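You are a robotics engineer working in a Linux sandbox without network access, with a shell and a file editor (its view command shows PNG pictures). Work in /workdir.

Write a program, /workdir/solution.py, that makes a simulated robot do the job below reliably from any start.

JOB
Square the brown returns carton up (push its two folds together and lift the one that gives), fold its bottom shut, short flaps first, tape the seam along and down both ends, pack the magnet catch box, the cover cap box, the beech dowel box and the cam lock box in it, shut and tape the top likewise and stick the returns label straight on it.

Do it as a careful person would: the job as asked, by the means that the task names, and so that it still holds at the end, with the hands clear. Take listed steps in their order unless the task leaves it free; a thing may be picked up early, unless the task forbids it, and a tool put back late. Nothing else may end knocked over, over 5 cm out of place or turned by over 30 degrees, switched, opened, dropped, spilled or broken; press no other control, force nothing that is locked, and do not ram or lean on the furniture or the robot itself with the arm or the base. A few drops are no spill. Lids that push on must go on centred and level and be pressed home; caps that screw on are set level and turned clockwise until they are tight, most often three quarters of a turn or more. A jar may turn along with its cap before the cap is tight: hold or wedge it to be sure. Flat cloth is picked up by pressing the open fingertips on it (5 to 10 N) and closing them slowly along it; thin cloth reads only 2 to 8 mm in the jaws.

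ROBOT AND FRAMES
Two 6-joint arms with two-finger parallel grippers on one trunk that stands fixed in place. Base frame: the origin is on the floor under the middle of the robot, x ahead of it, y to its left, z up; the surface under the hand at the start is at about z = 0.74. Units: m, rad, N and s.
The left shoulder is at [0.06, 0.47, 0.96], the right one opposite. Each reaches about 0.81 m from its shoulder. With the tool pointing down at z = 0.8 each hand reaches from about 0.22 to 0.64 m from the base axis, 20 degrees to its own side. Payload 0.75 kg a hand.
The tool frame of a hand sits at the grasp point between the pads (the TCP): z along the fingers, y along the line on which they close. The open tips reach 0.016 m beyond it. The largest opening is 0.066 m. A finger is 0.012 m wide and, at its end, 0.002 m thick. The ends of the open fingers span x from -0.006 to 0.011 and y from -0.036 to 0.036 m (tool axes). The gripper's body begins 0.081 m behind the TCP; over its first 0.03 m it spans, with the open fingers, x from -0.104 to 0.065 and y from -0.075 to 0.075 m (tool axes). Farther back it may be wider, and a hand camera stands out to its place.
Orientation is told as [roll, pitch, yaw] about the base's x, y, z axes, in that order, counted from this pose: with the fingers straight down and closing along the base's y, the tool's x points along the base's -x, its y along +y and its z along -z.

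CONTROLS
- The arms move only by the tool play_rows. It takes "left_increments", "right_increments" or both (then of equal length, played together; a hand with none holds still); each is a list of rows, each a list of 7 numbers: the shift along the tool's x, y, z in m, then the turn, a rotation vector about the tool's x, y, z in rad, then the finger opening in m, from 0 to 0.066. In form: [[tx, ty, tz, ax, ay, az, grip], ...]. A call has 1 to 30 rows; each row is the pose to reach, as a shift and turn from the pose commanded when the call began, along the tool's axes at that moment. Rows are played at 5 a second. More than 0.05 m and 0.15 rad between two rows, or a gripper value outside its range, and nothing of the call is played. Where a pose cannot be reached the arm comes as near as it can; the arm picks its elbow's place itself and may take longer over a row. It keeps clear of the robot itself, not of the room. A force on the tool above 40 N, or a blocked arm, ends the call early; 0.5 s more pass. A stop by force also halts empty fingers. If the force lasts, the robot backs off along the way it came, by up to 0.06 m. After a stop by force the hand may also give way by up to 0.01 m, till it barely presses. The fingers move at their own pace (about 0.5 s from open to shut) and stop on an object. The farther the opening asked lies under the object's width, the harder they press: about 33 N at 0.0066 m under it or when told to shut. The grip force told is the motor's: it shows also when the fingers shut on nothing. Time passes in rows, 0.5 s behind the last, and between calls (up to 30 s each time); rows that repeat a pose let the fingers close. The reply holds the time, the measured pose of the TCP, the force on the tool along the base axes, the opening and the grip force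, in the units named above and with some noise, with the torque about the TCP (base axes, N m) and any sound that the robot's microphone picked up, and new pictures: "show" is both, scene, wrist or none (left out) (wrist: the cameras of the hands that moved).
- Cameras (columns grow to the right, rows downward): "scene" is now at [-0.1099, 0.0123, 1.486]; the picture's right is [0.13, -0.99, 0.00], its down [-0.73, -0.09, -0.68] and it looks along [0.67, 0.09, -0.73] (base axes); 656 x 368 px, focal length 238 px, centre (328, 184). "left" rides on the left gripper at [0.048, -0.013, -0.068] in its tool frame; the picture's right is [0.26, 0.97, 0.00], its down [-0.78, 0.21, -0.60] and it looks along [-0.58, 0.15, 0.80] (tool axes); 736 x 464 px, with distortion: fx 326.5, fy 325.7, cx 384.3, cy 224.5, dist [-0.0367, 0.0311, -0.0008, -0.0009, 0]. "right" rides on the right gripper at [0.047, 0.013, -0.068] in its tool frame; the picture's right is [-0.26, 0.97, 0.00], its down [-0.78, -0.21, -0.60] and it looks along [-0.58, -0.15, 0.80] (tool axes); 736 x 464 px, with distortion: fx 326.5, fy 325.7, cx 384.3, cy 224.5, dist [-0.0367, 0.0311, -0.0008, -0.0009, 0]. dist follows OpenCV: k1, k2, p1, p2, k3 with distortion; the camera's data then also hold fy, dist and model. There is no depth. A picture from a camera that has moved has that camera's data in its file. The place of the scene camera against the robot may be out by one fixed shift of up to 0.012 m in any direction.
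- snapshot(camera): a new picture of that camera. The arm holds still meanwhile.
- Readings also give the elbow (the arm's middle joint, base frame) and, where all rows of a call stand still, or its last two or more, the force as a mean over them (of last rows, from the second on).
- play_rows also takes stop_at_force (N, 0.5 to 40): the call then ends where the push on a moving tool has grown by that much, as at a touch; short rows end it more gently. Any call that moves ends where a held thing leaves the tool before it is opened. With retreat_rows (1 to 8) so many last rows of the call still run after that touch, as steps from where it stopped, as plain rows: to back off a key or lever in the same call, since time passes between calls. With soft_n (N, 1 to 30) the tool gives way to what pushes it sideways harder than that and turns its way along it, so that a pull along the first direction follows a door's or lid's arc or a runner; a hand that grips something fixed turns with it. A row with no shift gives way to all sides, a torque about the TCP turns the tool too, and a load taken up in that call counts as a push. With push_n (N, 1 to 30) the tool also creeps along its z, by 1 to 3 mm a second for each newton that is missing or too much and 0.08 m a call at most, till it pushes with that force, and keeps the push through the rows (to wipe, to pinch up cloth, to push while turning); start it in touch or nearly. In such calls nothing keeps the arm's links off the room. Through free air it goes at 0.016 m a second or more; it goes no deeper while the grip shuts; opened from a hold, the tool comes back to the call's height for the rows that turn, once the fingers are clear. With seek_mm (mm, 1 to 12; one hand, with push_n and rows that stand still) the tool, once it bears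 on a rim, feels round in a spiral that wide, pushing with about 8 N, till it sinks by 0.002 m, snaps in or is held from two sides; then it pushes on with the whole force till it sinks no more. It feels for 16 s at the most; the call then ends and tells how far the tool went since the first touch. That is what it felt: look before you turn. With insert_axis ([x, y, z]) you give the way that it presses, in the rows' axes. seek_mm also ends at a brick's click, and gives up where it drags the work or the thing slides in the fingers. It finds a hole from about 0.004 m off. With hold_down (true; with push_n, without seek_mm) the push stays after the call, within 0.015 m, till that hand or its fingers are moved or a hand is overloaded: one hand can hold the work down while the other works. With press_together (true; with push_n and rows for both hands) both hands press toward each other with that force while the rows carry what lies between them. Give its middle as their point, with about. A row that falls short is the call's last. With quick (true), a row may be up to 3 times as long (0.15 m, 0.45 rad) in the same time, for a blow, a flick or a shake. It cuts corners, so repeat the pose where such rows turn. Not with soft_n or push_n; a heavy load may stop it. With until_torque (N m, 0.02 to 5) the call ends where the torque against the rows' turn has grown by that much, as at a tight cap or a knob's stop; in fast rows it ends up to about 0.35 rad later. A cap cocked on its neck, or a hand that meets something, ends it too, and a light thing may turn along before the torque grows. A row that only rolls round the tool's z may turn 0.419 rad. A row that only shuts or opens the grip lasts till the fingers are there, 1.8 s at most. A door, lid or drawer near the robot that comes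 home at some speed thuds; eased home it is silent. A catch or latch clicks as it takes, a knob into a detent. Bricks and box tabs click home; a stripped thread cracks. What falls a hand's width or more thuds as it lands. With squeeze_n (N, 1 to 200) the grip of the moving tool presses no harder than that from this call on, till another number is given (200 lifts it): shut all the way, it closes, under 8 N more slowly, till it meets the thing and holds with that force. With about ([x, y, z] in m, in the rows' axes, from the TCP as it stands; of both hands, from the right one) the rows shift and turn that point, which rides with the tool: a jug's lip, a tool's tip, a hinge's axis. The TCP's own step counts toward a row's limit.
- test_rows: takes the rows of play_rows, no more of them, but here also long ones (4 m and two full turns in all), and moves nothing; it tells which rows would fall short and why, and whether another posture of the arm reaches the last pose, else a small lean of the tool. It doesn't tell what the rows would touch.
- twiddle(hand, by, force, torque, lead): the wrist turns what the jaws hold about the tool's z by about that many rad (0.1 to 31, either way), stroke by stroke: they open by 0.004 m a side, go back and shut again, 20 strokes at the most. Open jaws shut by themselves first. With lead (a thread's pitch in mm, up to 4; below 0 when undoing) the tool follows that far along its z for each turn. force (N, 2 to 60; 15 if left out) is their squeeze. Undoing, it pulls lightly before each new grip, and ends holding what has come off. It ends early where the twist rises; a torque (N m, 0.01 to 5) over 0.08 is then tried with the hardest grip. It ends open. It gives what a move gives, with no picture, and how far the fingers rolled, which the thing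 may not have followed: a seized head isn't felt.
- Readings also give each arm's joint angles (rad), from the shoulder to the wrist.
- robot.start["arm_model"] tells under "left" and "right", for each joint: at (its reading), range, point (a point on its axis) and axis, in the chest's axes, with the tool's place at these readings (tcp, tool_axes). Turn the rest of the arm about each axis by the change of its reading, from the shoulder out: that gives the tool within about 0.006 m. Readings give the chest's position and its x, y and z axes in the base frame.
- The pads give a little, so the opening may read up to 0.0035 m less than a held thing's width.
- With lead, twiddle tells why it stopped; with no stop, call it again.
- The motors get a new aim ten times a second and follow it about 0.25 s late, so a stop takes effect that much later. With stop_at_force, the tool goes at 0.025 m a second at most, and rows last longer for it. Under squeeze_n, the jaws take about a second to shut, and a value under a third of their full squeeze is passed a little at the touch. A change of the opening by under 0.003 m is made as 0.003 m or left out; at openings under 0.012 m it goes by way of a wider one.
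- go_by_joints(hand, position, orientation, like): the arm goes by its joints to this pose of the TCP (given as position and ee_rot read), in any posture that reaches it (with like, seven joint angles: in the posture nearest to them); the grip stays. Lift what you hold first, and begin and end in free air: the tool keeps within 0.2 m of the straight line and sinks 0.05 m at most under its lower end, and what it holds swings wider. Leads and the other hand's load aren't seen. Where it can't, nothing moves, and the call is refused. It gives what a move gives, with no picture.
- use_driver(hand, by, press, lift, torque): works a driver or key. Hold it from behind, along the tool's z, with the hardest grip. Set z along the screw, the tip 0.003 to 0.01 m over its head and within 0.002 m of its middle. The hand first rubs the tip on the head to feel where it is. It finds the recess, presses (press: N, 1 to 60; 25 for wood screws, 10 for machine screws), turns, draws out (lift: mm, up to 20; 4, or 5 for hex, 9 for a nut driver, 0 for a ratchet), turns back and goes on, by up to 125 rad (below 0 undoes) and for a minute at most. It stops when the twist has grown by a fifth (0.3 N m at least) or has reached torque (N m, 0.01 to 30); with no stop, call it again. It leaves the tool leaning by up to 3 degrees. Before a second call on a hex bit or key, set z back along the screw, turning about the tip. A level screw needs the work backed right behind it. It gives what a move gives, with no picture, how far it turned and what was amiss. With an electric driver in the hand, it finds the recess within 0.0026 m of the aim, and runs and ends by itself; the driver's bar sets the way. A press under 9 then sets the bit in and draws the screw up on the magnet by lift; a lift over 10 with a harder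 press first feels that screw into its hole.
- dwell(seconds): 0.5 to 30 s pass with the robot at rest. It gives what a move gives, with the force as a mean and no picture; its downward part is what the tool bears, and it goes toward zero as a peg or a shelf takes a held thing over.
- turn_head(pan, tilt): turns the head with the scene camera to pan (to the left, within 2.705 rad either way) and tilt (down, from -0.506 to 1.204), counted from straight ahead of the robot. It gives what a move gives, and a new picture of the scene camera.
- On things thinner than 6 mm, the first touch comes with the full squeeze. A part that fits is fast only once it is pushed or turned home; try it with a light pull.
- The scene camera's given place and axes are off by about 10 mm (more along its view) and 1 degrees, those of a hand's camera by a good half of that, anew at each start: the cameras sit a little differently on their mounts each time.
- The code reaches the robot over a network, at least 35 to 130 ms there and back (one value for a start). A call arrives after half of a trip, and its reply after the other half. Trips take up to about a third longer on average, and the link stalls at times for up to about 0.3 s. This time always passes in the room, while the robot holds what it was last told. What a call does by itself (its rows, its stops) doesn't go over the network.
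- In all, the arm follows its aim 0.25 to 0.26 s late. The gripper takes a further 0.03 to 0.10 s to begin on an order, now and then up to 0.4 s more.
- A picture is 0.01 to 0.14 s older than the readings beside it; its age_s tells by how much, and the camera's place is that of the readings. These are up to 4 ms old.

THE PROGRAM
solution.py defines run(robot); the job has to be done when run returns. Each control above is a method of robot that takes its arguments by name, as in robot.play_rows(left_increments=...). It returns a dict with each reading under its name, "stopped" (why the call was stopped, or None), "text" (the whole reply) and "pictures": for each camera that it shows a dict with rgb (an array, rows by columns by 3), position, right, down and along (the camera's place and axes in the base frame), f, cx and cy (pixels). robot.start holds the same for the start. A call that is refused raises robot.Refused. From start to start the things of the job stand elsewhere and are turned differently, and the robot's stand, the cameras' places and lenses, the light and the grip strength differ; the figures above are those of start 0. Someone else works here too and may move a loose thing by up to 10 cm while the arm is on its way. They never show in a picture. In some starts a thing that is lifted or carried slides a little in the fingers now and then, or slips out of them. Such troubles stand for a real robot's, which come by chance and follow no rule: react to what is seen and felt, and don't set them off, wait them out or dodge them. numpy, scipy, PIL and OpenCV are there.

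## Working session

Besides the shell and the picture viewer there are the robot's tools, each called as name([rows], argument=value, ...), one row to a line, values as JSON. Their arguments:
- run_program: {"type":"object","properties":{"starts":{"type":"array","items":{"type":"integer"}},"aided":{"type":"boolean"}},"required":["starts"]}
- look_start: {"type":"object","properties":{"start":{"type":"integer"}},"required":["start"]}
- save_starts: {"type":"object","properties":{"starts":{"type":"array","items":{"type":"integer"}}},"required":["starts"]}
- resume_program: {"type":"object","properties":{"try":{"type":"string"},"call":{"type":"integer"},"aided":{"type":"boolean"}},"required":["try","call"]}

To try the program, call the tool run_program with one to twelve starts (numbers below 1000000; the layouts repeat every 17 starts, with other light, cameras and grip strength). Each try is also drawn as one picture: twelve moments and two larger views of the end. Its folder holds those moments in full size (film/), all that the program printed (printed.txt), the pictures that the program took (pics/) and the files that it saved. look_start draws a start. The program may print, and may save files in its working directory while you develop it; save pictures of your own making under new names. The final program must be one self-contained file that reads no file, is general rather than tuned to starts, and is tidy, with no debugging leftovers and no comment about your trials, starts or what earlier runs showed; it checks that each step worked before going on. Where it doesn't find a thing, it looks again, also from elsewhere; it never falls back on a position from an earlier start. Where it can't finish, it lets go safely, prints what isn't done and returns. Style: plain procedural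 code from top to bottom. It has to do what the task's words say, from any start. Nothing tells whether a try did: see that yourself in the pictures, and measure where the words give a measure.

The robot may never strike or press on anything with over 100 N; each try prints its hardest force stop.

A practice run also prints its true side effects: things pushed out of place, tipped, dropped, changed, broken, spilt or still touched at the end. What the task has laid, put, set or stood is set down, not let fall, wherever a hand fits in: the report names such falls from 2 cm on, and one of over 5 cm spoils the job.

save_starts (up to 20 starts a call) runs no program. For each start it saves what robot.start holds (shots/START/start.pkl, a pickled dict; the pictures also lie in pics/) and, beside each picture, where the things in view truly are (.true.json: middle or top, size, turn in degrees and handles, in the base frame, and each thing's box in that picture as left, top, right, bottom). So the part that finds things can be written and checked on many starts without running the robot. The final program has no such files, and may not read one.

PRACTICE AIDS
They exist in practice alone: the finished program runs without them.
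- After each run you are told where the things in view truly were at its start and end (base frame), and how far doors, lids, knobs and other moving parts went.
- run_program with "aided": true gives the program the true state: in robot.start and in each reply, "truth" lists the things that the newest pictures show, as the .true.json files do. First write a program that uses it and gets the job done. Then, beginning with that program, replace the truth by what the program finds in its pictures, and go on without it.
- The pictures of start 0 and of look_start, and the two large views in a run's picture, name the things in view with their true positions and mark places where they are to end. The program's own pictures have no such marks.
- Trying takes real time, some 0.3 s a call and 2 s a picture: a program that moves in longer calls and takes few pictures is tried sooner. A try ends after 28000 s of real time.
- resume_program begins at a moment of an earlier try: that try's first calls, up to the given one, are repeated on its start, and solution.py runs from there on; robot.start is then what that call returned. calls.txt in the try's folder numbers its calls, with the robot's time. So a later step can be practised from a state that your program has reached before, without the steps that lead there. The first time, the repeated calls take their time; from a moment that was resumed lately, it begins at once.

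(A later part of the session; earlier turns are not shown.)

```bash
cd /workdir; ls; wc -l src/*.py dev/*.py
```

```text
dev
pics
runs
shots
solution.py
src
start0
   351 src/a_core.py
   249 src/b_see.py
   162 src/c_room.py
   115 src/dev_tools.py
   163 src/e_fold.py
    49 src/f_flaps.py
    32 src/g_tape.py
    25 src/h_pack.py
    16 dev/build.py
    27 dev/camerr.py
    29 dev/ctl.py
    24 dev/e1.py
    36 dev/e2.py
    28 dev/e3.py
    25 dev/e4.py
    33 dev/e5.py
    17 dev/e6.py
    29 dev/err2.py
    41 dev/err3.py
    48 dev/errmodel.py
    35 dev/fitlag.py
    26 dev/geo.py
    17 dev/kin.py
    29 dev/kp.py
    29 dev/lay.py
    11 dev/lib.py
   170 dev/lib0.py
    22 dev/mont.py
    59 dev/pnp.py
    23 dev/reach.py
     6 dev/t1.py
     6 dev/t2.py
     8 dev/t3.py
    15 dev/t4.py
     5 dev/t5.py
    16 dev/t_cal.py
     9 dev/w1.py
    27 dev/w2.py
     6 dev/x1.py
    35 dev/x2.py
    33 dev/x3.py
    45 dev/x4.py
    20 dev/x5.py
    42 dev/x6.py
    29 dev/x7.py
    17 dev/x8.py
     8 dev/y1.py
    19 dev/y2.py
     7 dev/y3.py
    40 dev/y4.py
    21 dev/y5.py
    26 dev/y6.py
    19 dev/y7.py
    20 dev/z1.py
    22 dev/z2.py
    45 dev/z3.py
    27 dev/z4.py
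    24 dev/z5.py
    18 dev/z6.py
    15 dev/z7.py
  2550 total
```

```bash
cd /workdir; cat src/a_core.py
```

```text
"""Squares up, packs, tapes and labels the returns carton with two arms.

Poses are 4 x 4 matrices in the base frame; lengths are in metres and angles in degrees, joint angles in radians.
"""
import math
from types import SimpleNamespace

import cv2
import numpy as np
from scipy.ndimage import map_coordinates
from scipy.spatial.transform import Rotation

X, Y, Z = np.eye(3)
TABLE = 0.74


class Trouble(Exception):
    """A step could not be done."""


# ---------------------------------------------------------------- geometry

def vec(*values):
    return np.array(values, float)


def unit(v):
    return np.asarray(v, float) / np.linalg.norm(v)


def pose(position, axes=np.eye(3)):
    T = np.eye(4)
    T[:3, :3], T[:3, 3] = axes, position
    return T


def shift(x=0.0, y=0.0, z=0.0):
    return pose((x, y, z))


def spin(axis, degrees):
    return pose((0, 0, 0), cv2.Rodrigues(unit(axis) * math.radians(degrees))[0])


def nudge(twist):
    """The pose of a shift and a rotation vector, given as six numbers."""
    return pose(twist[:3], cv2.Rodrigues(np.array(twist[3:6], float))[0])


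def twist_of(T):
    return np.r_[T[:3, 3], Rotation.from_matrix(T[:3, :3]).as_rotvec()]


def inverse(T):
    return pose(-T[:3, :3].T @ T[:3, 3], T[:3, :3].T)


def put(T, points):
    return np.asarray(points, float) @ T[:3, :3].T + T[:3, 3]


def blend(A, B, part):
    return A @ nudge(twist_of(inverse(A) @ B) * part)


def on_table(x, y, yaw):
    return shift(x, y, TABLE) @ spin(Z, yaw)


def yaw_of(T):
    return math.degrees(math.atan2(T[1, 0], T[0, 0]))


def wrap(degrees, period=360.0):
    return (degrees + period / 2) % period - period / 2


def solve(misfit, sizes, tolerance, rounds=1):
    """The unknowns, of about these sizes, that make the misfits least, and the weights of that finding.

    Misfits well over the tolerance count little.
    """
    x = np.zeros(len(sizes))
    for _ in range(rounds):
        here = misfit(x * sizes)
        slope = np.column_stack([(misfit((x + step) * sizes) - here) / 1e-3 for step in 1e-3 * np.eye(len(x))])
        change = np.zeros(len(x))
        for ease in (4, 2, 1, 1, 1, 1):
            trust = 1 / (1 + ((here + slope @ change) / (ease * tolerance)) ** 2)
            weights = slope.T @ (slope * trust[:, None]) + np.eye(len(x))
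            change = -np.linalg.solve(weights, slope.T @ (trust * here) + x)
        x += change
    return x * sizes, weights / np.outer(sizes, sizes)


# ---------------------------------------------------------------- the arms

UPPER_ARM = vec(0.0595, 0.0, 0.3)
FOREARM, HAND, TIP = 0.3, 0.2, 0.016
OPEN = 0.066
JOINT_LOW = vec(-3.054, -1.815, 0.035, -3.054, -1.832, -3.054)
JOINT_HIGH = vec(3.054, 1.221, 3.106, 3.054, 2.199, 3.054)
STIFFNESS = vec(155.0, 115.0, 220.0, 85.0, 85.0, 11.5)
DOWN = spin(Y, 180)


def new_arm(name, side):
    return SimpleNamespace(name=name, side=side, shoulder=vec(0.06, 0.47 * side, 0.96), error=np.zeros(15),
                           grip=OPEN, push=np.zeros(3), load=(0.0, np.zeros(3)), drag=np.zeros(6), trim=np.zeros(6),
                           held=np.zeros((0, 3)), point=np.zeros(3))


LEFT, RIGHT = new_arm("left", 1), new_arm("right", -1)
ARMS = (LEFT, RIGHT)
JOB = SimpleNamespace(robot=None, blocks={}, heard="")


def chain(arm, q):
    """A point on each joint's axis, the axes, and the tool's pose as the motors would read it at joint angles q."""
    R, p = np.eye(3), arm.shoulder
    points, axes = [], []
    for joint, link in enumerate((0 * Z, UPPER_ARM, FOREARM * Z, 0 * Z, 0 * Z, HAND * Z)):
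        axis = Y if joint in (1, 2, 4) else -arm.side * Z
        points.append(p)
        axes.append(R @ axis)
        R = R @ cv2.Rodrigues(axis * q[joint])[0]
        p = p + R @ link
    return np.array(points), np.array(axes), pose(p, R)


def tool_at(arm, q, error=None):
    """Where the tool truly is at readings q. The error holds six joint offsets, a shoulder shift and a camera twist."""
    error = arm.error if error is None else error
    return pose(error[6:9]) @ chain(arm, q + error[:6])[2]


def postures(arm, T):
    """The readings, for both ways of bending the wrist, at which the tool truly has pose T."""
    wrist = T[:3, 3] - HAND * T[:3, 2] - arm.shoulder - arm.error[6:9]
    upper, crook = np.linalg.norm(UPPER_ARM), math.atan2(UPPER_ARM[0], UPPER_ARM[2])
    cosine = (wrist @ wrist - upper ** 2 - FOREARM ** 2) / (2 * upper * FOREARM)
    if abs(cosine) > 1:
        return []
    waist, bend = math.atan2(wrist[1], wrist[0]), math.acos(cosine)
    lean = (math.atan2(math.hypot(wrist[0], wrist[1]), wrist[2])
            - math.atan2(FOREARM * math.sin(bend), upper + FOREARM * math.cos(bend)))
    M = (cv2.Rodrigues(Z * waist)[0] @ cv2.Rodrigues(Y * (lean + bend))[0]).T @ T[:3, :3]
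    found = []
    for way in (1, -1):
        roll, twirl = math.atan2(way * M[1, 2], way * M[0, 2]), math.atan2(way * M[2, 1], -way * M[2, 0])
        pitch = way * math.acos(np.clip(M[2, 2], -1, 1))
        found.append(vec(-arm.side * waist, lean - crook, bend + crook, -arm.side * roll, pitch, -arm.side * twirl)
                     - arm.error[:6])
    return found


def leeway(q):
    """How far the joints are from their limits and the elbow from being stretched."""
    return min(np.min(q - JOINT_LOW), np.min(JOINT_HIGH - q), q[2] - 0.35)


def posture_near(arm, T, near):
    found = postures(arm, T)
    return min(found, key=lambda q: np.abs(q - near).sum()) if found else None


def best_posture(arm, poses):
    """The leeway and the first posture of the best way to pass through the poses without flipping the wrist."""
    best = (-math.inf, None)
    for first in postures(arm, poses[0]):
        q, room = first, leeway(first)
        for T in poses[1:]:
            following = posture_near(arm, T, q)
            if following is None or np.abs(following - q).max() > 2.0:
                room = -math.inf
                break
            q, room = following, min(room, leeway(following))
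        if min(room, 0.3) > min(best[0], 0.3):
            best = (room, first)
    return best


def lag(arm, q):
    """By how much the command has to lead readings q against gravity, joint friction and the wanted push."""
    points, axes, T = chain(arm, q)
    shoulder, elbow, wrist = points[0], points[2], points[3]
    masses = ((1, 0.8, 0.2 * shoulder + 0.8 * elbow), (2, 0.8, 0.4 * elbow + 0.6 * wrist),
              (4, 0.75, wrist + 0.07 * T[:3, 2]), (5, 0.1, put(T, (-0.08, 0, -0.125))))

    def torque(force, point):
        return np.sum(axes * np.cross(point - points, force), axis=1)

    weight = sum(torque(-9.8 * mass * Z, point)[1] for _, mass, point in masses)
    sag = vec(0, -0.0035 - 0.00275 * weight, -0.0055, 0, 0, 0)
    effort = torque(arm.push, put(T, arm.point)) + torque(9.8 * arm.load[0] * Z, put(T, arm.load[1]))
    friction = vec(0.003, 0.0075 + 0.0017 * abs(weight + effort[1]), 0.0085, 0.004, 0.0045, 0.004)
    return sag + 0.9 * friction * arm.drag + effort / STIFFNESS + arm.trim


def take(reply):
    """Notes the readings of a reply."""
    for arm in ARMS:
        arm.q = np.delete(np.array(reply[arm.name + "_joint angles"], float), 2)
        arm.pose = tool_at(arm, arm.q)
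        arm.force = np.array(reply[arm.name + "_force"], float)
        arm.torque = np.array(reply[arm.name + "_torque"], float)  #D
        arm.width = reply[arm.name + "_gripper_width"]
    return reply


def rest_where_it_is(arm):
    arm.trim, arm.drag, arm.push = np.zeros(6), np.zeros(6), np.zeros(3)
    arm.aim, arm.goal, arm.sent = arm.q, arm.pose, chain(arm, arm.q + lag(arm, arm.q))[2]


def commands_for(arm, poses, push):
    """The commanded poses that bring the tool through the poses, while its push changes evenly to the given one."""
    commands, first_push = [], arm.push
    for count, T in enumerate(poses, 1):
        q = posture_near(arm, T, arm.aim)
        if q is None or leeway(q) < 0 or np.abs(q - arm.aim).max() > 1.0:
            raise Trouble(f"the {arm.name} arm cannot reach {T[:3, 3].round(3)}")
        arm.drag = np.clip(arm.drag + (q - arm.aim) / 0.0015, -1, 1)
        arm.trim = arm.trim * np.exp(-np.abs(q - arm.aim).max() / 0.3)
        arm.push = first_push + (push - first_push) * count / len(poses)
        arm.aim, arm.goal = q, T
        commands.append(chain(arm, q + lag(arm, q))[2])
    return commands


def send(arms, tracks, **options):
    """Plays one list of commanded poses for each arm, with rows put in where a step is too long."""
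    rows, last = [], [arm.sent for arm in arms]
    for row in zip(*tracks):
        steps = [twist_of(inverse(A) @ B) for A, B in zip(last, row)]
        parts = max(int(max(np.linalg.norm(s[:3]) / 0.048, np.linalg.norm(s[3:]) / 0.145)) + 1 for s in steps)
        rows += [[blend(A, B, k / parts) for A, B in zip(last, row)] for k in range(1, parts + 1)]
        last = row
    for first in range(0, len(rows), 30):
        batch = rows[first:first + 30]
        increments = {arm.name + "_increments": [[*map(float, twist_of(inverse(arm.sent) @ row[k])), float(arm.grip)]
                                                 for row in batch] for k, arm in enumerate(arms)}
        reply = take(JOB.robot.play_rows(**increments, **options))
        for arm, T in zip(arms, batch[-1]):
            arm.sent = T
        JOB.heard += reply["text"].partition("heard:")[2].partition("\n")[0]
        trace(arms, reply)  #D
        if reply["stopped"]:
            for arm in arms:
                rest_where_it_is(arm)
            raise Trouble(reply["stopped"])


def glide(*legs, speed=0.12, **options):
    """Moves the arms together. Each leg is (arm, poses) or (arm, poses, push), with equally many poses."""
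    arms = [leg[0] for leg in legs]
    tracks, last = [[] for _ in legs], [arm.goal for arm in arms]
    for row in zip(*(leg[1] for leg in legs)):
        steps = [twist_of(inverse(A) @ B) for A, B in zip(last, row)]
        length = max(max(np.linalg.norm(s[:3]), 0.2 * np.linalg.norm(s[3:])) for s in steps)
        parts = max(1, math.ceil(length / (0.2 * speed) - 0.01))
        for track, A, B in zip(tracks, last, row):
            track += [blend(A, B, k / parts) for k in range(1, parts + 1)]
        last = row
    pushes = [leg[2] if len(leg) > 2 else leg[0].push for leg in legs]
    send(arms, [commands_for(*each) for each in zip(arms, tracks, pushes)], **options)


def move(arm, *poses, speed=0.12, push=None, **options):
    glide((arm, poses, arm.push if push is None else push), speed=speed, **options)


def set_grip(arm, opening, **options):
    arm.grip = opening
    send([arm], [[arm.sent]], **options)


def miss(arm):
    """From the tool's goal to where it is."""
    return arm.pose[:3, 3] - arm.goal[:3, 3]


def settle(*arms, within=0.001):
    """Trims the commands of arms in free air until their tools are at their goals."""
    for _ in range(3):
        off = [arm for arm in arms if np.linalg.norm(miss(arm)) > within or np.abs(arm.aim - arm.q).max() > 0.012]
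        if not off:
            return
        for arm in off:
            wanting = arm.aim - arm.q
            arm.drag = np.where(np.abs(wanting) > 0.0012, np.sign(wanting), arm.drag)
            arm.trim = arm.trim + np.where(np.abs(wanting) > 0.0012, 0.6 * wanting, 0)
        glide(*((arm, [arm.goal]) for arm in off))


def joint_path(stops, step):
    """Postures by way of the stops. The two roll joints stand still while the wrist is nearly straight."""
    way = [stops[0]]
    for start, goal in zip(stops, stops[1:]):
        first, last = (np.r_[q[:4], math.copysign(max(abs(q[4]), 0.3), q[4]), q[5]] for q in (start, goal))
        way.append(first)
        if first[4] * last[4] < 0:
            crossing = [first + (last - first) * (first[4] - bend) / (first[4] - last[4])
                        for bend in np.sign(first[4]) * vec(0.3, -0.3)]
            way += [np.where(np.isin(range(6), (3, 5)), np.mean(crossing, axis=0), q) for q in crossing]
        way += [last, goal]
    return np.concatenate([np.linspace(A, B, 2 + int(np.abs(B - A).max() / step))[1:] for A, B in zip(way, way[1:])])


def follow(arm, stops):
    """Goes by way of postures, which may flip the wrist."""
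    path = joint_path([arm.aim, *stops], 0.015)
    arm.trim, arm.push = np.zeros(6), np.zeros(3)
    tools = [chain(arm, q)[2] for q in path]
    commands, last = [], chain(arm, arm.aim)[2]
    for k, q in enumerate(path):
        following = min(k + 1, len(path) - 1)
        step = twist_of(inverse(last) @ tools[following])
        if following == k or max(np.linalg.norm(step[:3]) / 0.045, np.linalg.norm(step[3:]) / 0.135,
                                 np.abs(path[following] - arm.aim).max() / 0.18) > 1:
            arm.drag = np.clip(arm.drag + (q - arm.aim) / 0.0015, -1, 1)
            arm.aim, last = q, tools[k]
            commands.append(chain(arm, q + lag(arm, q))[2])
    arm.goal = tool_at(arm, arm.aim)
    send([arm], [commands])
    if np.abs(arm.q - arm.aim).max() > 0.25:
        log("    WRONG BRANCH", arm.q.round(2), arm.aim.round(2))  #D
        go_by_joints(arm, arm.aim)


def go_by_joints(arm, q):
    """Lets the robot find its own way to a posture, after which the commanded pose is known exactly."""
    command = chain(arm, q + lag(arm, q))[2]
    angles = Rotation.from_matrix(command[:3, :3] @ DOWN[:3, :3].T).as_euler("xyz")
    try:
        reply = take(JOB.robot.go_by_joints(hand=arm.name, position=command[:3, 3].tolist(), orientation=angles.tolist(),
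                                            like=np.insert(q, 2, 0.0).tolist()))
    except JOB.robot.Refused:
        reply = {"stopped": "refused"}
    arm.aim, arm.goal, arm.sent = q, tool_at(arm, q), command
    if reply["stopped"]:
        rest_where_it_is(arm)
        raise Trouble(f"the {arm.name} arm did not get to {command[:3, 3].round(3)}")


def fingers(tips, heading, lean, roll=0.0):
    """The pose with the fingertips at a place, leaning from straight down toward a heading.

    With no roll the fingers are side by side and the small camera is under them.
    """
    return pose(tips) @ spin(Z, heading) @ spin(Y, -lean) @ DOWN @ spin(Z, roll) @ shift(z=-TIP)
```

```bash
cd /workdir; cat src/b_see.py src/c_room.py
```

```text
# ---------------------------------------------------------------- pictures

def camera_pose(picture):
    left, _, right = np.linalg.svd(np.column_stack([picture["right"], picture["down"], picture["along"]]))
    return pose(picture["position"], left @ right)


def view_of(picture, camera):
    lens = np.array([[picture["f"], 0, picture["cx"]], [0, picture.get("fy", picture["f"]), picture["cy"]], [0, 0, 1.0]])
    return SimpleNamespace(rgb=np.asarray(picture["rgb"], np.float32), camera=camera, lens=lens,
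                           distortion=np.array(picture.get("dist", np.zeros(5)), float))


def eye_in_tool(arm, error=None):
    return arm.mount @ nudge((arm.error if error is None else error)[9:])


def look(arm=None):
    """A new picture of the arm's hand camera, or of the scene camera."""
    name = arm.name if arm else "scene"
    picture = JOB.robot.snapshot(camera=name)["pictures"][name]
    if arm is None:
        view = view_of(picture, camera_pose(picture) @ JOB.head_error)
    else:
        read = postures_as_read(arm, camera_pose(picture) @ inverse(arm.mount))
        view = view_of(picture, tool_at(arm, read) @ eye_in_tool(arm))
        view.q = read
    keep(view, name)  #D
    return view


def postures_as_read(arm, T):
    """The readings at which the motors tell pose T."""
    return posture_near(arm, pose(arm.error[6:9]) @ T, arm.q - arm.error[:6]) + arm.error[:6]


def project(view, points, camera=None):
    seen = put(inverse(view.camera if camera is None else camera), points)
    x, y = (seen[..., k] / np.maximum(seen[..., 2], 0.01) for k in (0, 1))
    k1, k2, p1, p2 = view.distortion[:4]
    r = np.minimum(x * x + y * y, 4.0)
    bulge = 1 + k1 * r + k2 * r * r
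    flat = np.stack([x * bulge + 2 * p1 * x * y + p2 * (r + 2 * x * x), y * bulge + p1 * (r + 2 * y * y) + 2 * p2 * x * y], -1)
    return flat * np.diag(view.lens)[:2] + view.lens[:2, 2]


def sample(image, pixels):
    """The image's values at the pixels, not a number outside it."""
    return map_coordinates(image, [pixels[..., 1], pixels[..., 0]], order=1, cval=np.nan)


def from_above(view, image, centre, half, height, step):
    """The image as seen from above on a level plane: rows run along x and columns along y. Also gives the places."""
    along = [centre[k] + np.arange(-half[k], half[k] + step / 2, step) for k in (0, 1)]
    places = np.stack([*np.meshgrid(*along, indexing="ij"), np.full((len(along[0]), len(along[1])), height)], -1)
    return sample(image, project(view, places)).astype(np.float32), places


def aiming(arm, eye, target, heading):
    """The tool's pose at which its camera looks from the eye at the target, with the picture's top toward a heading."""
    along = unit(np.subtract(target, eye))
    right = unit(np.cross(along, spin(Z, heading)[:3, 0]))
    return pose(eye, np.column_stack([right, np.cross(along, right), along])) @ inverse(eye_in_tool(arm))


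def warmth(view):
    """Red less blue: high on card, negative on the blue table, near zero on the grey robot."""
    smooth = cv2.GaussianBlur(view.rgb, (0, 0), 0.7)
    return smooth[..., 0] - smooth[..., 2]


def hue(view):
    """The same as a ratio, which shade does not change: about 1 on card and 0 on the table."""
    smooth = cv2.GaussianBlur(view.rgb, (0, 0), 0.7)
    ratio = np.log((smooth[..., 0] + 12) / (smooth[..., 2] + 12))
    blue = ratio[(ratio < -0.12) & (smooth[..., 2] > 50)]
    return (ratio - (np.median(blue) if blue.size > 500 else -0.35)) / 0.95


def outline(segments, spacing):
    """Points along the segments, and a point a little farther on for each."""
    points, ahead = [], []
    for start, end in np.asarray(segments, float):
        run = np.linspace(start, end, max(2, int(np.linalg.norm(end - start) / spacing)))
        points.append(run)
        ahead.append(run + 0.001 * unit(end - start))
    return np.concatenate(points), np.concatenate(ahead)


def normals_at(pixels, pixels_ahead):
    """Outward normals of an outline that runs anticlockwise as the camera sees it."""
    tangent = pixels_ahead - pixels
    tangent /= np.linalg.norm(tangent, axis=1, keepdims=True) + 1e-9
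    return np.column_stack([-tangent[:, 1], tangent[:, 0]])


# ---------------------------------------------------------------- the flat carton, and calibration on it

# The flat carton's frame lies under the middle of its lower long wall, with x along the folds and y to the left.
FLAT_MIDDLE = vec(0.0, -0.075, 0.012)
FLAT_EDGES = [((-0.1265, -0.050, 0.014), (-0.1265, -0.250, 0.014)), ((0.1265, -0.250, 0.014), (0.1265, -0.050, 0.014)),
              ((-0.1253, 0.100, 0.0077), (-0.1253, -0.040, 0.0126)), ((0.1253, -0.040, 0.0126), (0.1253, 0.100, 0.0077)),
              ((0.120, 0.1025, 0.0076), (0.055, 0.1025, 0.0076)), ((-0.055, 0.1025, 0.0076), (-0.120, 0.1025, 0.0076)),
              ((-0.120, -0.2524, 0.013), (-0.055, -0.2524, 0.013)), ((0.055, -0.2524, 0.013), (0.120, -0.2524, 0.013))]


def spot_flat_carton(view):
    """The flat carton's pose to a few millimetres, or None."""
    step = 0.004
    tone, places = from_above(view, hue(view), (0.44, -0.08), (0.34, 0.46), TABLE + 0.01, step)
    vote = np.nan_to_num((tone > 0.7) * 1.0 - (tone < 0.25)).astype(np.float32)
    grid = np.stack(np.meshgrid(*[np.arange(-60, 61) * step] * 2, indexing="ij"), -1)
    best = (0.0, None)
    for yaw in range(-60, 61, 2):
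        beyond = np.max(np.abs(grid @ spin(Z, yaw)[:2, :2]) - (0.126, 0.178), axis=-1)
        inner, rim = (beyond < 0) & (beyond > -0.03), (beyond > 0) & (beyond < 0.012)
        kernel = 0.3 * (beyond < 0) / np.sum(beyond < 0) + 0.3 * inner / inner.sum() - 0.4 * rim / rim.sum()
        score = cv2.filter2D(vote, -1, kernel.astype(np.float32), borderType=cv2.BORDER_CONSTANT)
        if score.max() > best[0]:
            x, y, _ = places[np.unravel_index(score.argmax(), score.shape)]
            best = (score.max(), on_table(x, y, yaw) @ shift(y=-FLAT_MIDDLE[1]))
    log("flat score", round(float(best[0]), 2))  #D
    return best[1] if best[0] > 0.6 else None


def card_edges(view, pixels, normals, reach, gap):
    """For each pixel the nearest way along its normal to where lit card ends and, within the gap, the table begins."""
    ways = np.arange(-reach - 3, reach + gap, 0.5)
    rays = pixels[:, None] + normals[:, None] * ways[:, None]
    warm, tone = sample(view.warmth, rays), sample(view.hue, rays)
    inside, count = 6, len(ways) - 6 - int(2 * gap)
    level = 0.45 * warm[:, :count]
    here, beyond = warm[:, inside:inside + count], warm[:, inside + 1:inside + 1 + count]
    table = np.lib.stride_tricks.sliding_window_view(tone < 0.25, int(2 * gap), axis=1).any(-1)[:, inside:inside + count]
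    crossing = (here > level) & (beyond <= level) & (tone[:, :count] > 0.7) & (level > 12) & table
    with np.errstate(divide="ignore", invalid="ignore"):
        found = np.where(crossing, ways[inside:inside + count] + 0.5 * (here - level) / (here - beyond), np.inf)
    return found[np.arange(len(found)), np.abs(found).argmin(axis=1)]


def sight_flat_carton(view, flat, reach):
    """Fits the flat carton's outline. Gives the camera's pose in the carton's frame and its weights, or None."""
    view.warmth, view.hue = warmth(view), hue(view)
    points, ahead = outline(FLAT_EDGES, 0.005)
    camera = inverse(flat) @ view.camera
    gap = max(4.0, 0.012 * view.lens[0, 0] / np.linalg.norm(camera[:3, 3] - FLAT_MIDDLE))
    for search in (reach, reach, reach / 2, reach / 4, 5, 3, 3):
        pixels = project(view, points, camera)
        normals = normals_at(pixels, project(view, ahead, camera))
        ways = card_edges(view, pixels, normals, search, gap)
        good = np.isfinite(ways)
        if good.sum() < 50:
            return None

        def misfit(twist):
            moved = project(view, points[good], camera @ nudge(twist)) - pixels[good]
            return np.sum(moved * normals[good], axis=1) - ways[good]

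        change, weights = solve(misfit, np.repeat((0.03, 0.15), 3), search / 7)
        left_over = np.median(np.abs(misfit(change)))
        camera = camera @ nudge(change)
    log("   sight", good.sum(), left_over.round(2))  #D
    if left_over > 0.5:
        return None
    spread = np.linalg.inv(weights) * 0.6 ** 2 + np.diag(np.repeat((0.0004, 0.0008), 3) ** 2)
    return camera, np.linalg.cholesky(np.linalg.inv(spread)).T


# Ahead, to the arm's own side, above the table, and the heading of the picture's top.
CALIBRATION_EYES = [(-0.10, 0.16, 0.30, 150), (0.04, 0.22, 0.27, 90), (0.10, 0.10, 0.30, 30), (-0.02, 0.04, 0.36, -20),
                    (-0.14, 0.00, 0.27, -100), (-0.08, 0.14, 0.36, -150), (-0.16, 0.02, 0.28, 170),
                    (0.00, 0.10, 0.28, 110), (-0.06, 0.26, 0.26, -60), (-0.12, 0.20, 0.33, 40)]
ERROR_SIZES = np.r_[np.radians([0.6, 0.3, 0.3, 1.5, 2.0, 1.5]), [0.003] * 3, [0.006] * 3, np.radians([0.5] * 3)]


def fit_errors(sights, head_sight, head, flat):
    """Sets both arms' errors and the scene camera's from the sights. Gives the carton's pose and each sight's misfit."""
    def unpack(x):
        return {"left": x[:15], "right": x[15:30]}, nudge(x[30:36]), flat @ shift(x[36], x[37]) @ nudge((0, 0, 0, 0, 0, x[38]))

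    def misfits(x):
        errors, head_error, carton = unpack(x)
        cameras = [tool_at(arm, q, errors[arm.name]) @ eye_in_tool(arm, errors[arm.name]) for arm, q, _ in sights]
        seen = [sight for _, _, sight in sights] + [head_sight]
        return np.array([weights @ twist_of(inverse(carton @ found) @ camera)
                         for camera, (found, weights) in zip(cameras + [head @ head_error], seen)])

    sizes = np.r_[ERROR_SIZES, ERROR_SIZES, [0.01] * 3, [0.015] * 3, 0.1, 0.1, 0.5]
    x = solve(lambda x: misfits(x).ravel(), sizes, 15.0, rounds=3)[0]
    errors, JOB.head_error, carton = unpack(x)
    for arm in ARMS:
        arm.error = errors[arm.name]
        arm.pose, arm.goal = tool_at(arm, arm.q), tool_at(arm, arm.aim)
    return carton, np.linalg.norm(misfits(x), axis=1)[:-1]


def find_flat_carton():
    """Looks with the scene camera. Gives the view, the carton's pose and the sight of it."""
    for _ in range(3):
        view = look()
        flat = spot_flat_carton(view)
        sight = None if flat is None else sight_flat_carton(view, flat, 8)
        if sight:
            return view, flat, sight
        JOB.robot.dwell(seconds=1.0)
    raise Trouble("the flat carton is not to be seen")


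def calibrate():
    """Finds the arms' and cameras' errors from views of the flat carton, and with them the carton's pose."""
    for _ in range(3):
        JOB.head_error = np.eye(4)
        before, flat, head_sight = find_flat_carton()
        middle, sights = put(flat, FLAT_MIDDLE), []
        for arm in ARMS:
            for ahead, aside, up, heading in CALIBRATION_EYES:
                eye = middle + vec(ahead, aside * arm.side, up)
                for _ in range(4):
                    room, posture = best_posture(arm, [aiming(arm, eye, middle, heading * arm.side)])
                    if room > 0.15:
                        swing(arm, tool_at(arm, posture), posture)
                        view = look(arm)
                        sight = sight_flat_carton(view, flat, 44)
                        sights += [(arm, view.q, sight)] if sight else []
                        break
                    eye[:2] += 0.05 * unit(arm.shoulder[:2] - eye[:2])
            park(arm)
        after = sight_flat_carton(look(), flat, 8)
        if not after or np.linalg.norm(put(inverse(after[0]), FLAT_MIDDLE) - put(inverse(head_sight[0]), FLAT_MIDDLE)) > 0.006:
            continue
        carton, misfit = fit_errors(sights, head_sight, before.camera, flat)
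        log("misfit", misfit.round(1))  #D
        sights = [sight for sight, size in zip(sights, misfit) if size < 8]
        if all(sum(sight[0] is arm for sight in sights) >= 5 for arm in ARMS):
            JOB.flat = fit_errors(sights, head_sight, before.camera, flat)[0] if len(sights) < len(misfit) else carton
            return
    raise Trouble("the cameras could not be calibrated on the flat carton")


def begin(robot):
    JOB.robot, JOB.head_error = robot, np.eye(4)
    take(robot.start)
    for arm in ARMS:
        rest_where_it_is(arm)
        arm.mount = inverse(arm.pose) @ camera_pose(robot.start["pictures"][arm.name])
    take(robot.turn_head(pan=0.0, tilt=0.95))
    park(LEFT, RIGHT)


# ---------------------------------------------------------------- room to move

def block(frame, low, high):
    """A box between two corners given in a frame."""
    low, high = np.asarray(low, float), np.asarray(high, float)
    return inverse(frame @ pose((low + high) / 2)), np.abs(high - low) / 2


def corners(low, high, count=2):
    return np.stack(np.meshgrid(*np.linspace(low, high, count).T, indexing="ij"), -1).reshape(-1, 3)


def distance(points, blocks):
    """From each point to the nearest of the blocks; negative inside."""
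    nearest = np.full(len(points), np.inf)
    for frame, half in blocks:
        beyond = np.abs(put(frame, points)) - half
        nearest = np.minimum(nearest, np.linalg.norm(np.maximum(beyond, 0), axis=1) + np.minimum(beyond.max(axis=1), 0))
    return nearest


# The rail, the motor, the wrist and the two cameras, in the tool's frame.
HAND_PARTS = [((-0.022, -0.075, -0.105), (0.022, 0.075, -0.081)), ((-0.03, -0.03, -0.14), (0.03, 0.03, -0.105)),
              ((-0.03, -0.03, -0.23), (0.03, 0.03, -0.14)), ((-0.104, -0.025, -0.145), (-0.03, 0.025, -0.105)),
              ((0.03, -0.03, -0.095), (0.065, 0.03, -0.07))]
HAND_POINTS = np.concatenate([corners(low, high, 3) for low, high in HAND_PARTS])
FINGER_POINTS = corners((0, -0.04, -0.04), (0, 0.04, TIP))
FURNITURE = [block(np.eye(4), (0.0, -2.0, 0.0), (2.0, 2.0, TABLE)), block(np.eye(4), (-1.0, -2.0, 0.0), (0.2, 2.0, 0.81)),
             block(np.eye(4), (0.67, -0.3, 0.0), (1.0, 0.3, 1.05)), block(np.eye(4), (-1.0, -0.2, 0.0), (-0.04, 0.2, 2.0))]


def arm_points(arm, q):
    """Points round the hand's body and the forearm, without the fingers."""
    joints, _, T = chain(arm, q + arm.error[:6])
    bone = np.linspace(joints[2], joints[3], 7)
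    return np.concatenate([put(T, HAND_POINTS), (bone[:, None] + 0.035 * np.r_[np.eye(3), -np.eye(3)]).reshape(-1, 3)])


def hand_blocks(T):
    return [block(T, low, high) for low, high in HAND_PARTS]


def obstacles(*besides):
    return FURNITURE + [each for name, each in JOB.blocks.items() if name not in besides]


def merit(arm, poses, blocks, first=None):
    """How well the arm can pass through the poses, from 1 (with ease) to under 0 (not at all), and its first posture."""
    best = (-math.inf, None)
    for start in postures(arm, poses[0]) if first is None else [first]:
        q, worst = start, 1.0
        for T in poses:
            before, q = q, posture_near(arm, T, q)
            if q is None or np.abs(q - before).max() > 1.2:
                worst = -math.inf
                break
            worst = min(worst, (leeway(q) - 0.03) / 0.3, (abs(q[4] + arm.error[4]) - 0.08) / 0.25)
            if worst > -1:
                worst = min(worst, (distance(arm_points(arm, q), blocks).min() - 0.003) / 0.025)
        best = max(best, (worst, start), key=lambda each: each[0])
    return best


def best_plan(arm, plans, blocks):
    """The merit, the plan (a list of poses) and the first posture of the best of the plans. Early ones are preferred."""
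    best = (-math.inf, None, None)
    for plan in plans:
        score, posture = merit(arm, plan, blocks)
        if score > best[0] + 0.1 * (best[0] > 0):
            best = (score, plan, posture)
        if best[0] > 0.85:
            break
    return best


def choose(arm, plans, blocks, what):
    score, plan, posture = best_plan(arm, plans, blocks)
    log("   choose", arm.name, what, round(score, 2), [p is plan for p in plans].index(True) if plan else None)  #D
    if score <= 0:
        raise Trouble(f"the {arm.name} arm finds no way to {what}")
    return plan, posture


def raised(T, height):
    return shift(z=height) @ T


def other_arm(arm):
    """Blocks round the other arm's hand, forearm and what it holds."""
    other = RIGHT if arm is LEFT else LEFT
    joints, axes, T = chain(other, other.q + other.error[:6])
    along = unit(joints[3] - joints[2])
    forearm = pose(joints[2], np.column_stack([np.cross(axes[2], along), axes[2], along]))
    blocks = hand_blocks(T) + [block(forearm, (-0.035, -0.035, 0), (0.035, 0.035, FOREARM))]
    return blocks + ([block(T, other.held.min(axis=0), other.held.max(axis=0))] if len(other.held) else [])


def clearance(arm, q, blocks):
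    reaching = put(tool_at(arm, q), np.r_[FINGER_POINTS, arm.held])
    return distance(np.r_[arm_points(arm, q), reaching], blocks).min()


def route(arm, goal):
    """Postures that lead to the goal clear of everything, by way of raised ones where need be."""
    def lifted(q, by):
        return np.clip(q - by * np.eye(6)[1], JOINT_LOW + 0.1, JOINT_HIGH - 0.1)

    blocks, start = obstacles() + other_arm(arm), arm.q
    ends = clearance(arm, start, blocks), clearance(arm, goal, blocks)
    ways = [[]] + [[lifted(q, by) for q in pair] for by in (0.2, 0.45, 0.8)
                   for pair in ([start], [goal], [(start + goal) / 2], [start, goal])]
    best = (-math.inf, None)
    for way in ways:
        stops = [start, *way, goal]
        path = joint_path(stops, 0.12)
        wanted = np.minimum(0.03, np.minimum(*(room + 0.04 * np.abs(path - q).max(axis=1)
                                               for room, q in zip(ends, (start, goal)))))
        spare = min(clearance(arm, q, blocks) - room for q, room in zip(path, wanted))
        best = max(best, (spare, stops[1:]), key=lambda each: each[0])
        if spare > -0.002:
            break
    if len(best[1]) > 1 or best[0] < -0.002: log("    route", len(best[1]), round(best[0], 3), np.round(ends, 3))  #D
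    return best[1]


def swing(arm, T, posture=None):
    """Goes to a pose through free air."""
    q = best_posture(arm, [T])[1] if posture is None else posture
    if q is None or leeway(q) < 0:
        raise Trouble(f"the {arm.name} arm cannot reach {T[:3, 3].round(3)}")
    follow(arm, route(arm, q))


def parked(arm):
    return fingers((0.27, 0.42 * arm.side, 1.06), -20 * arm.side, 20)


def park(*arms):
    for arm in arms:
        swing(arm, parked(arm))
        go_by_joints(arm, arm.aim)


def go_above(arm, T, posture, height):
    """Swings to where the tool can come straight down to pose T and have the given posture there."""
    for z in np.linspace(0, height - T[2, 3], 6)[1:]:
        higher = posture_near(arm, raised(T, z), posture)
        if higher is None or leeway(higher) < 0.03 or np.abs(higher - posture).max() > 0.9:
            break
        posture = higher
    swing(arm, tool_at(arm, posture), posture)


def withdraw(arm, height):
    """Lifts the tool to a height, and toward its shoulder where it would not reach otherwise."""
    inward = unit((arm.shoulder - arm.goal[:3, 3]) * (1, 1, 0))
    for back in (0.0, 0.02, 0.04, 0.07, 0.1):
        T = pose(back * inward + max(0.0, height - arm.goal[2, 3]) * Z) @ arm.goal
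        q = posture_near(arm, T, arm.aim)
        if q is not None and leeway(q) > 0.05:
            return move(arm, T, speed=0.2)
```

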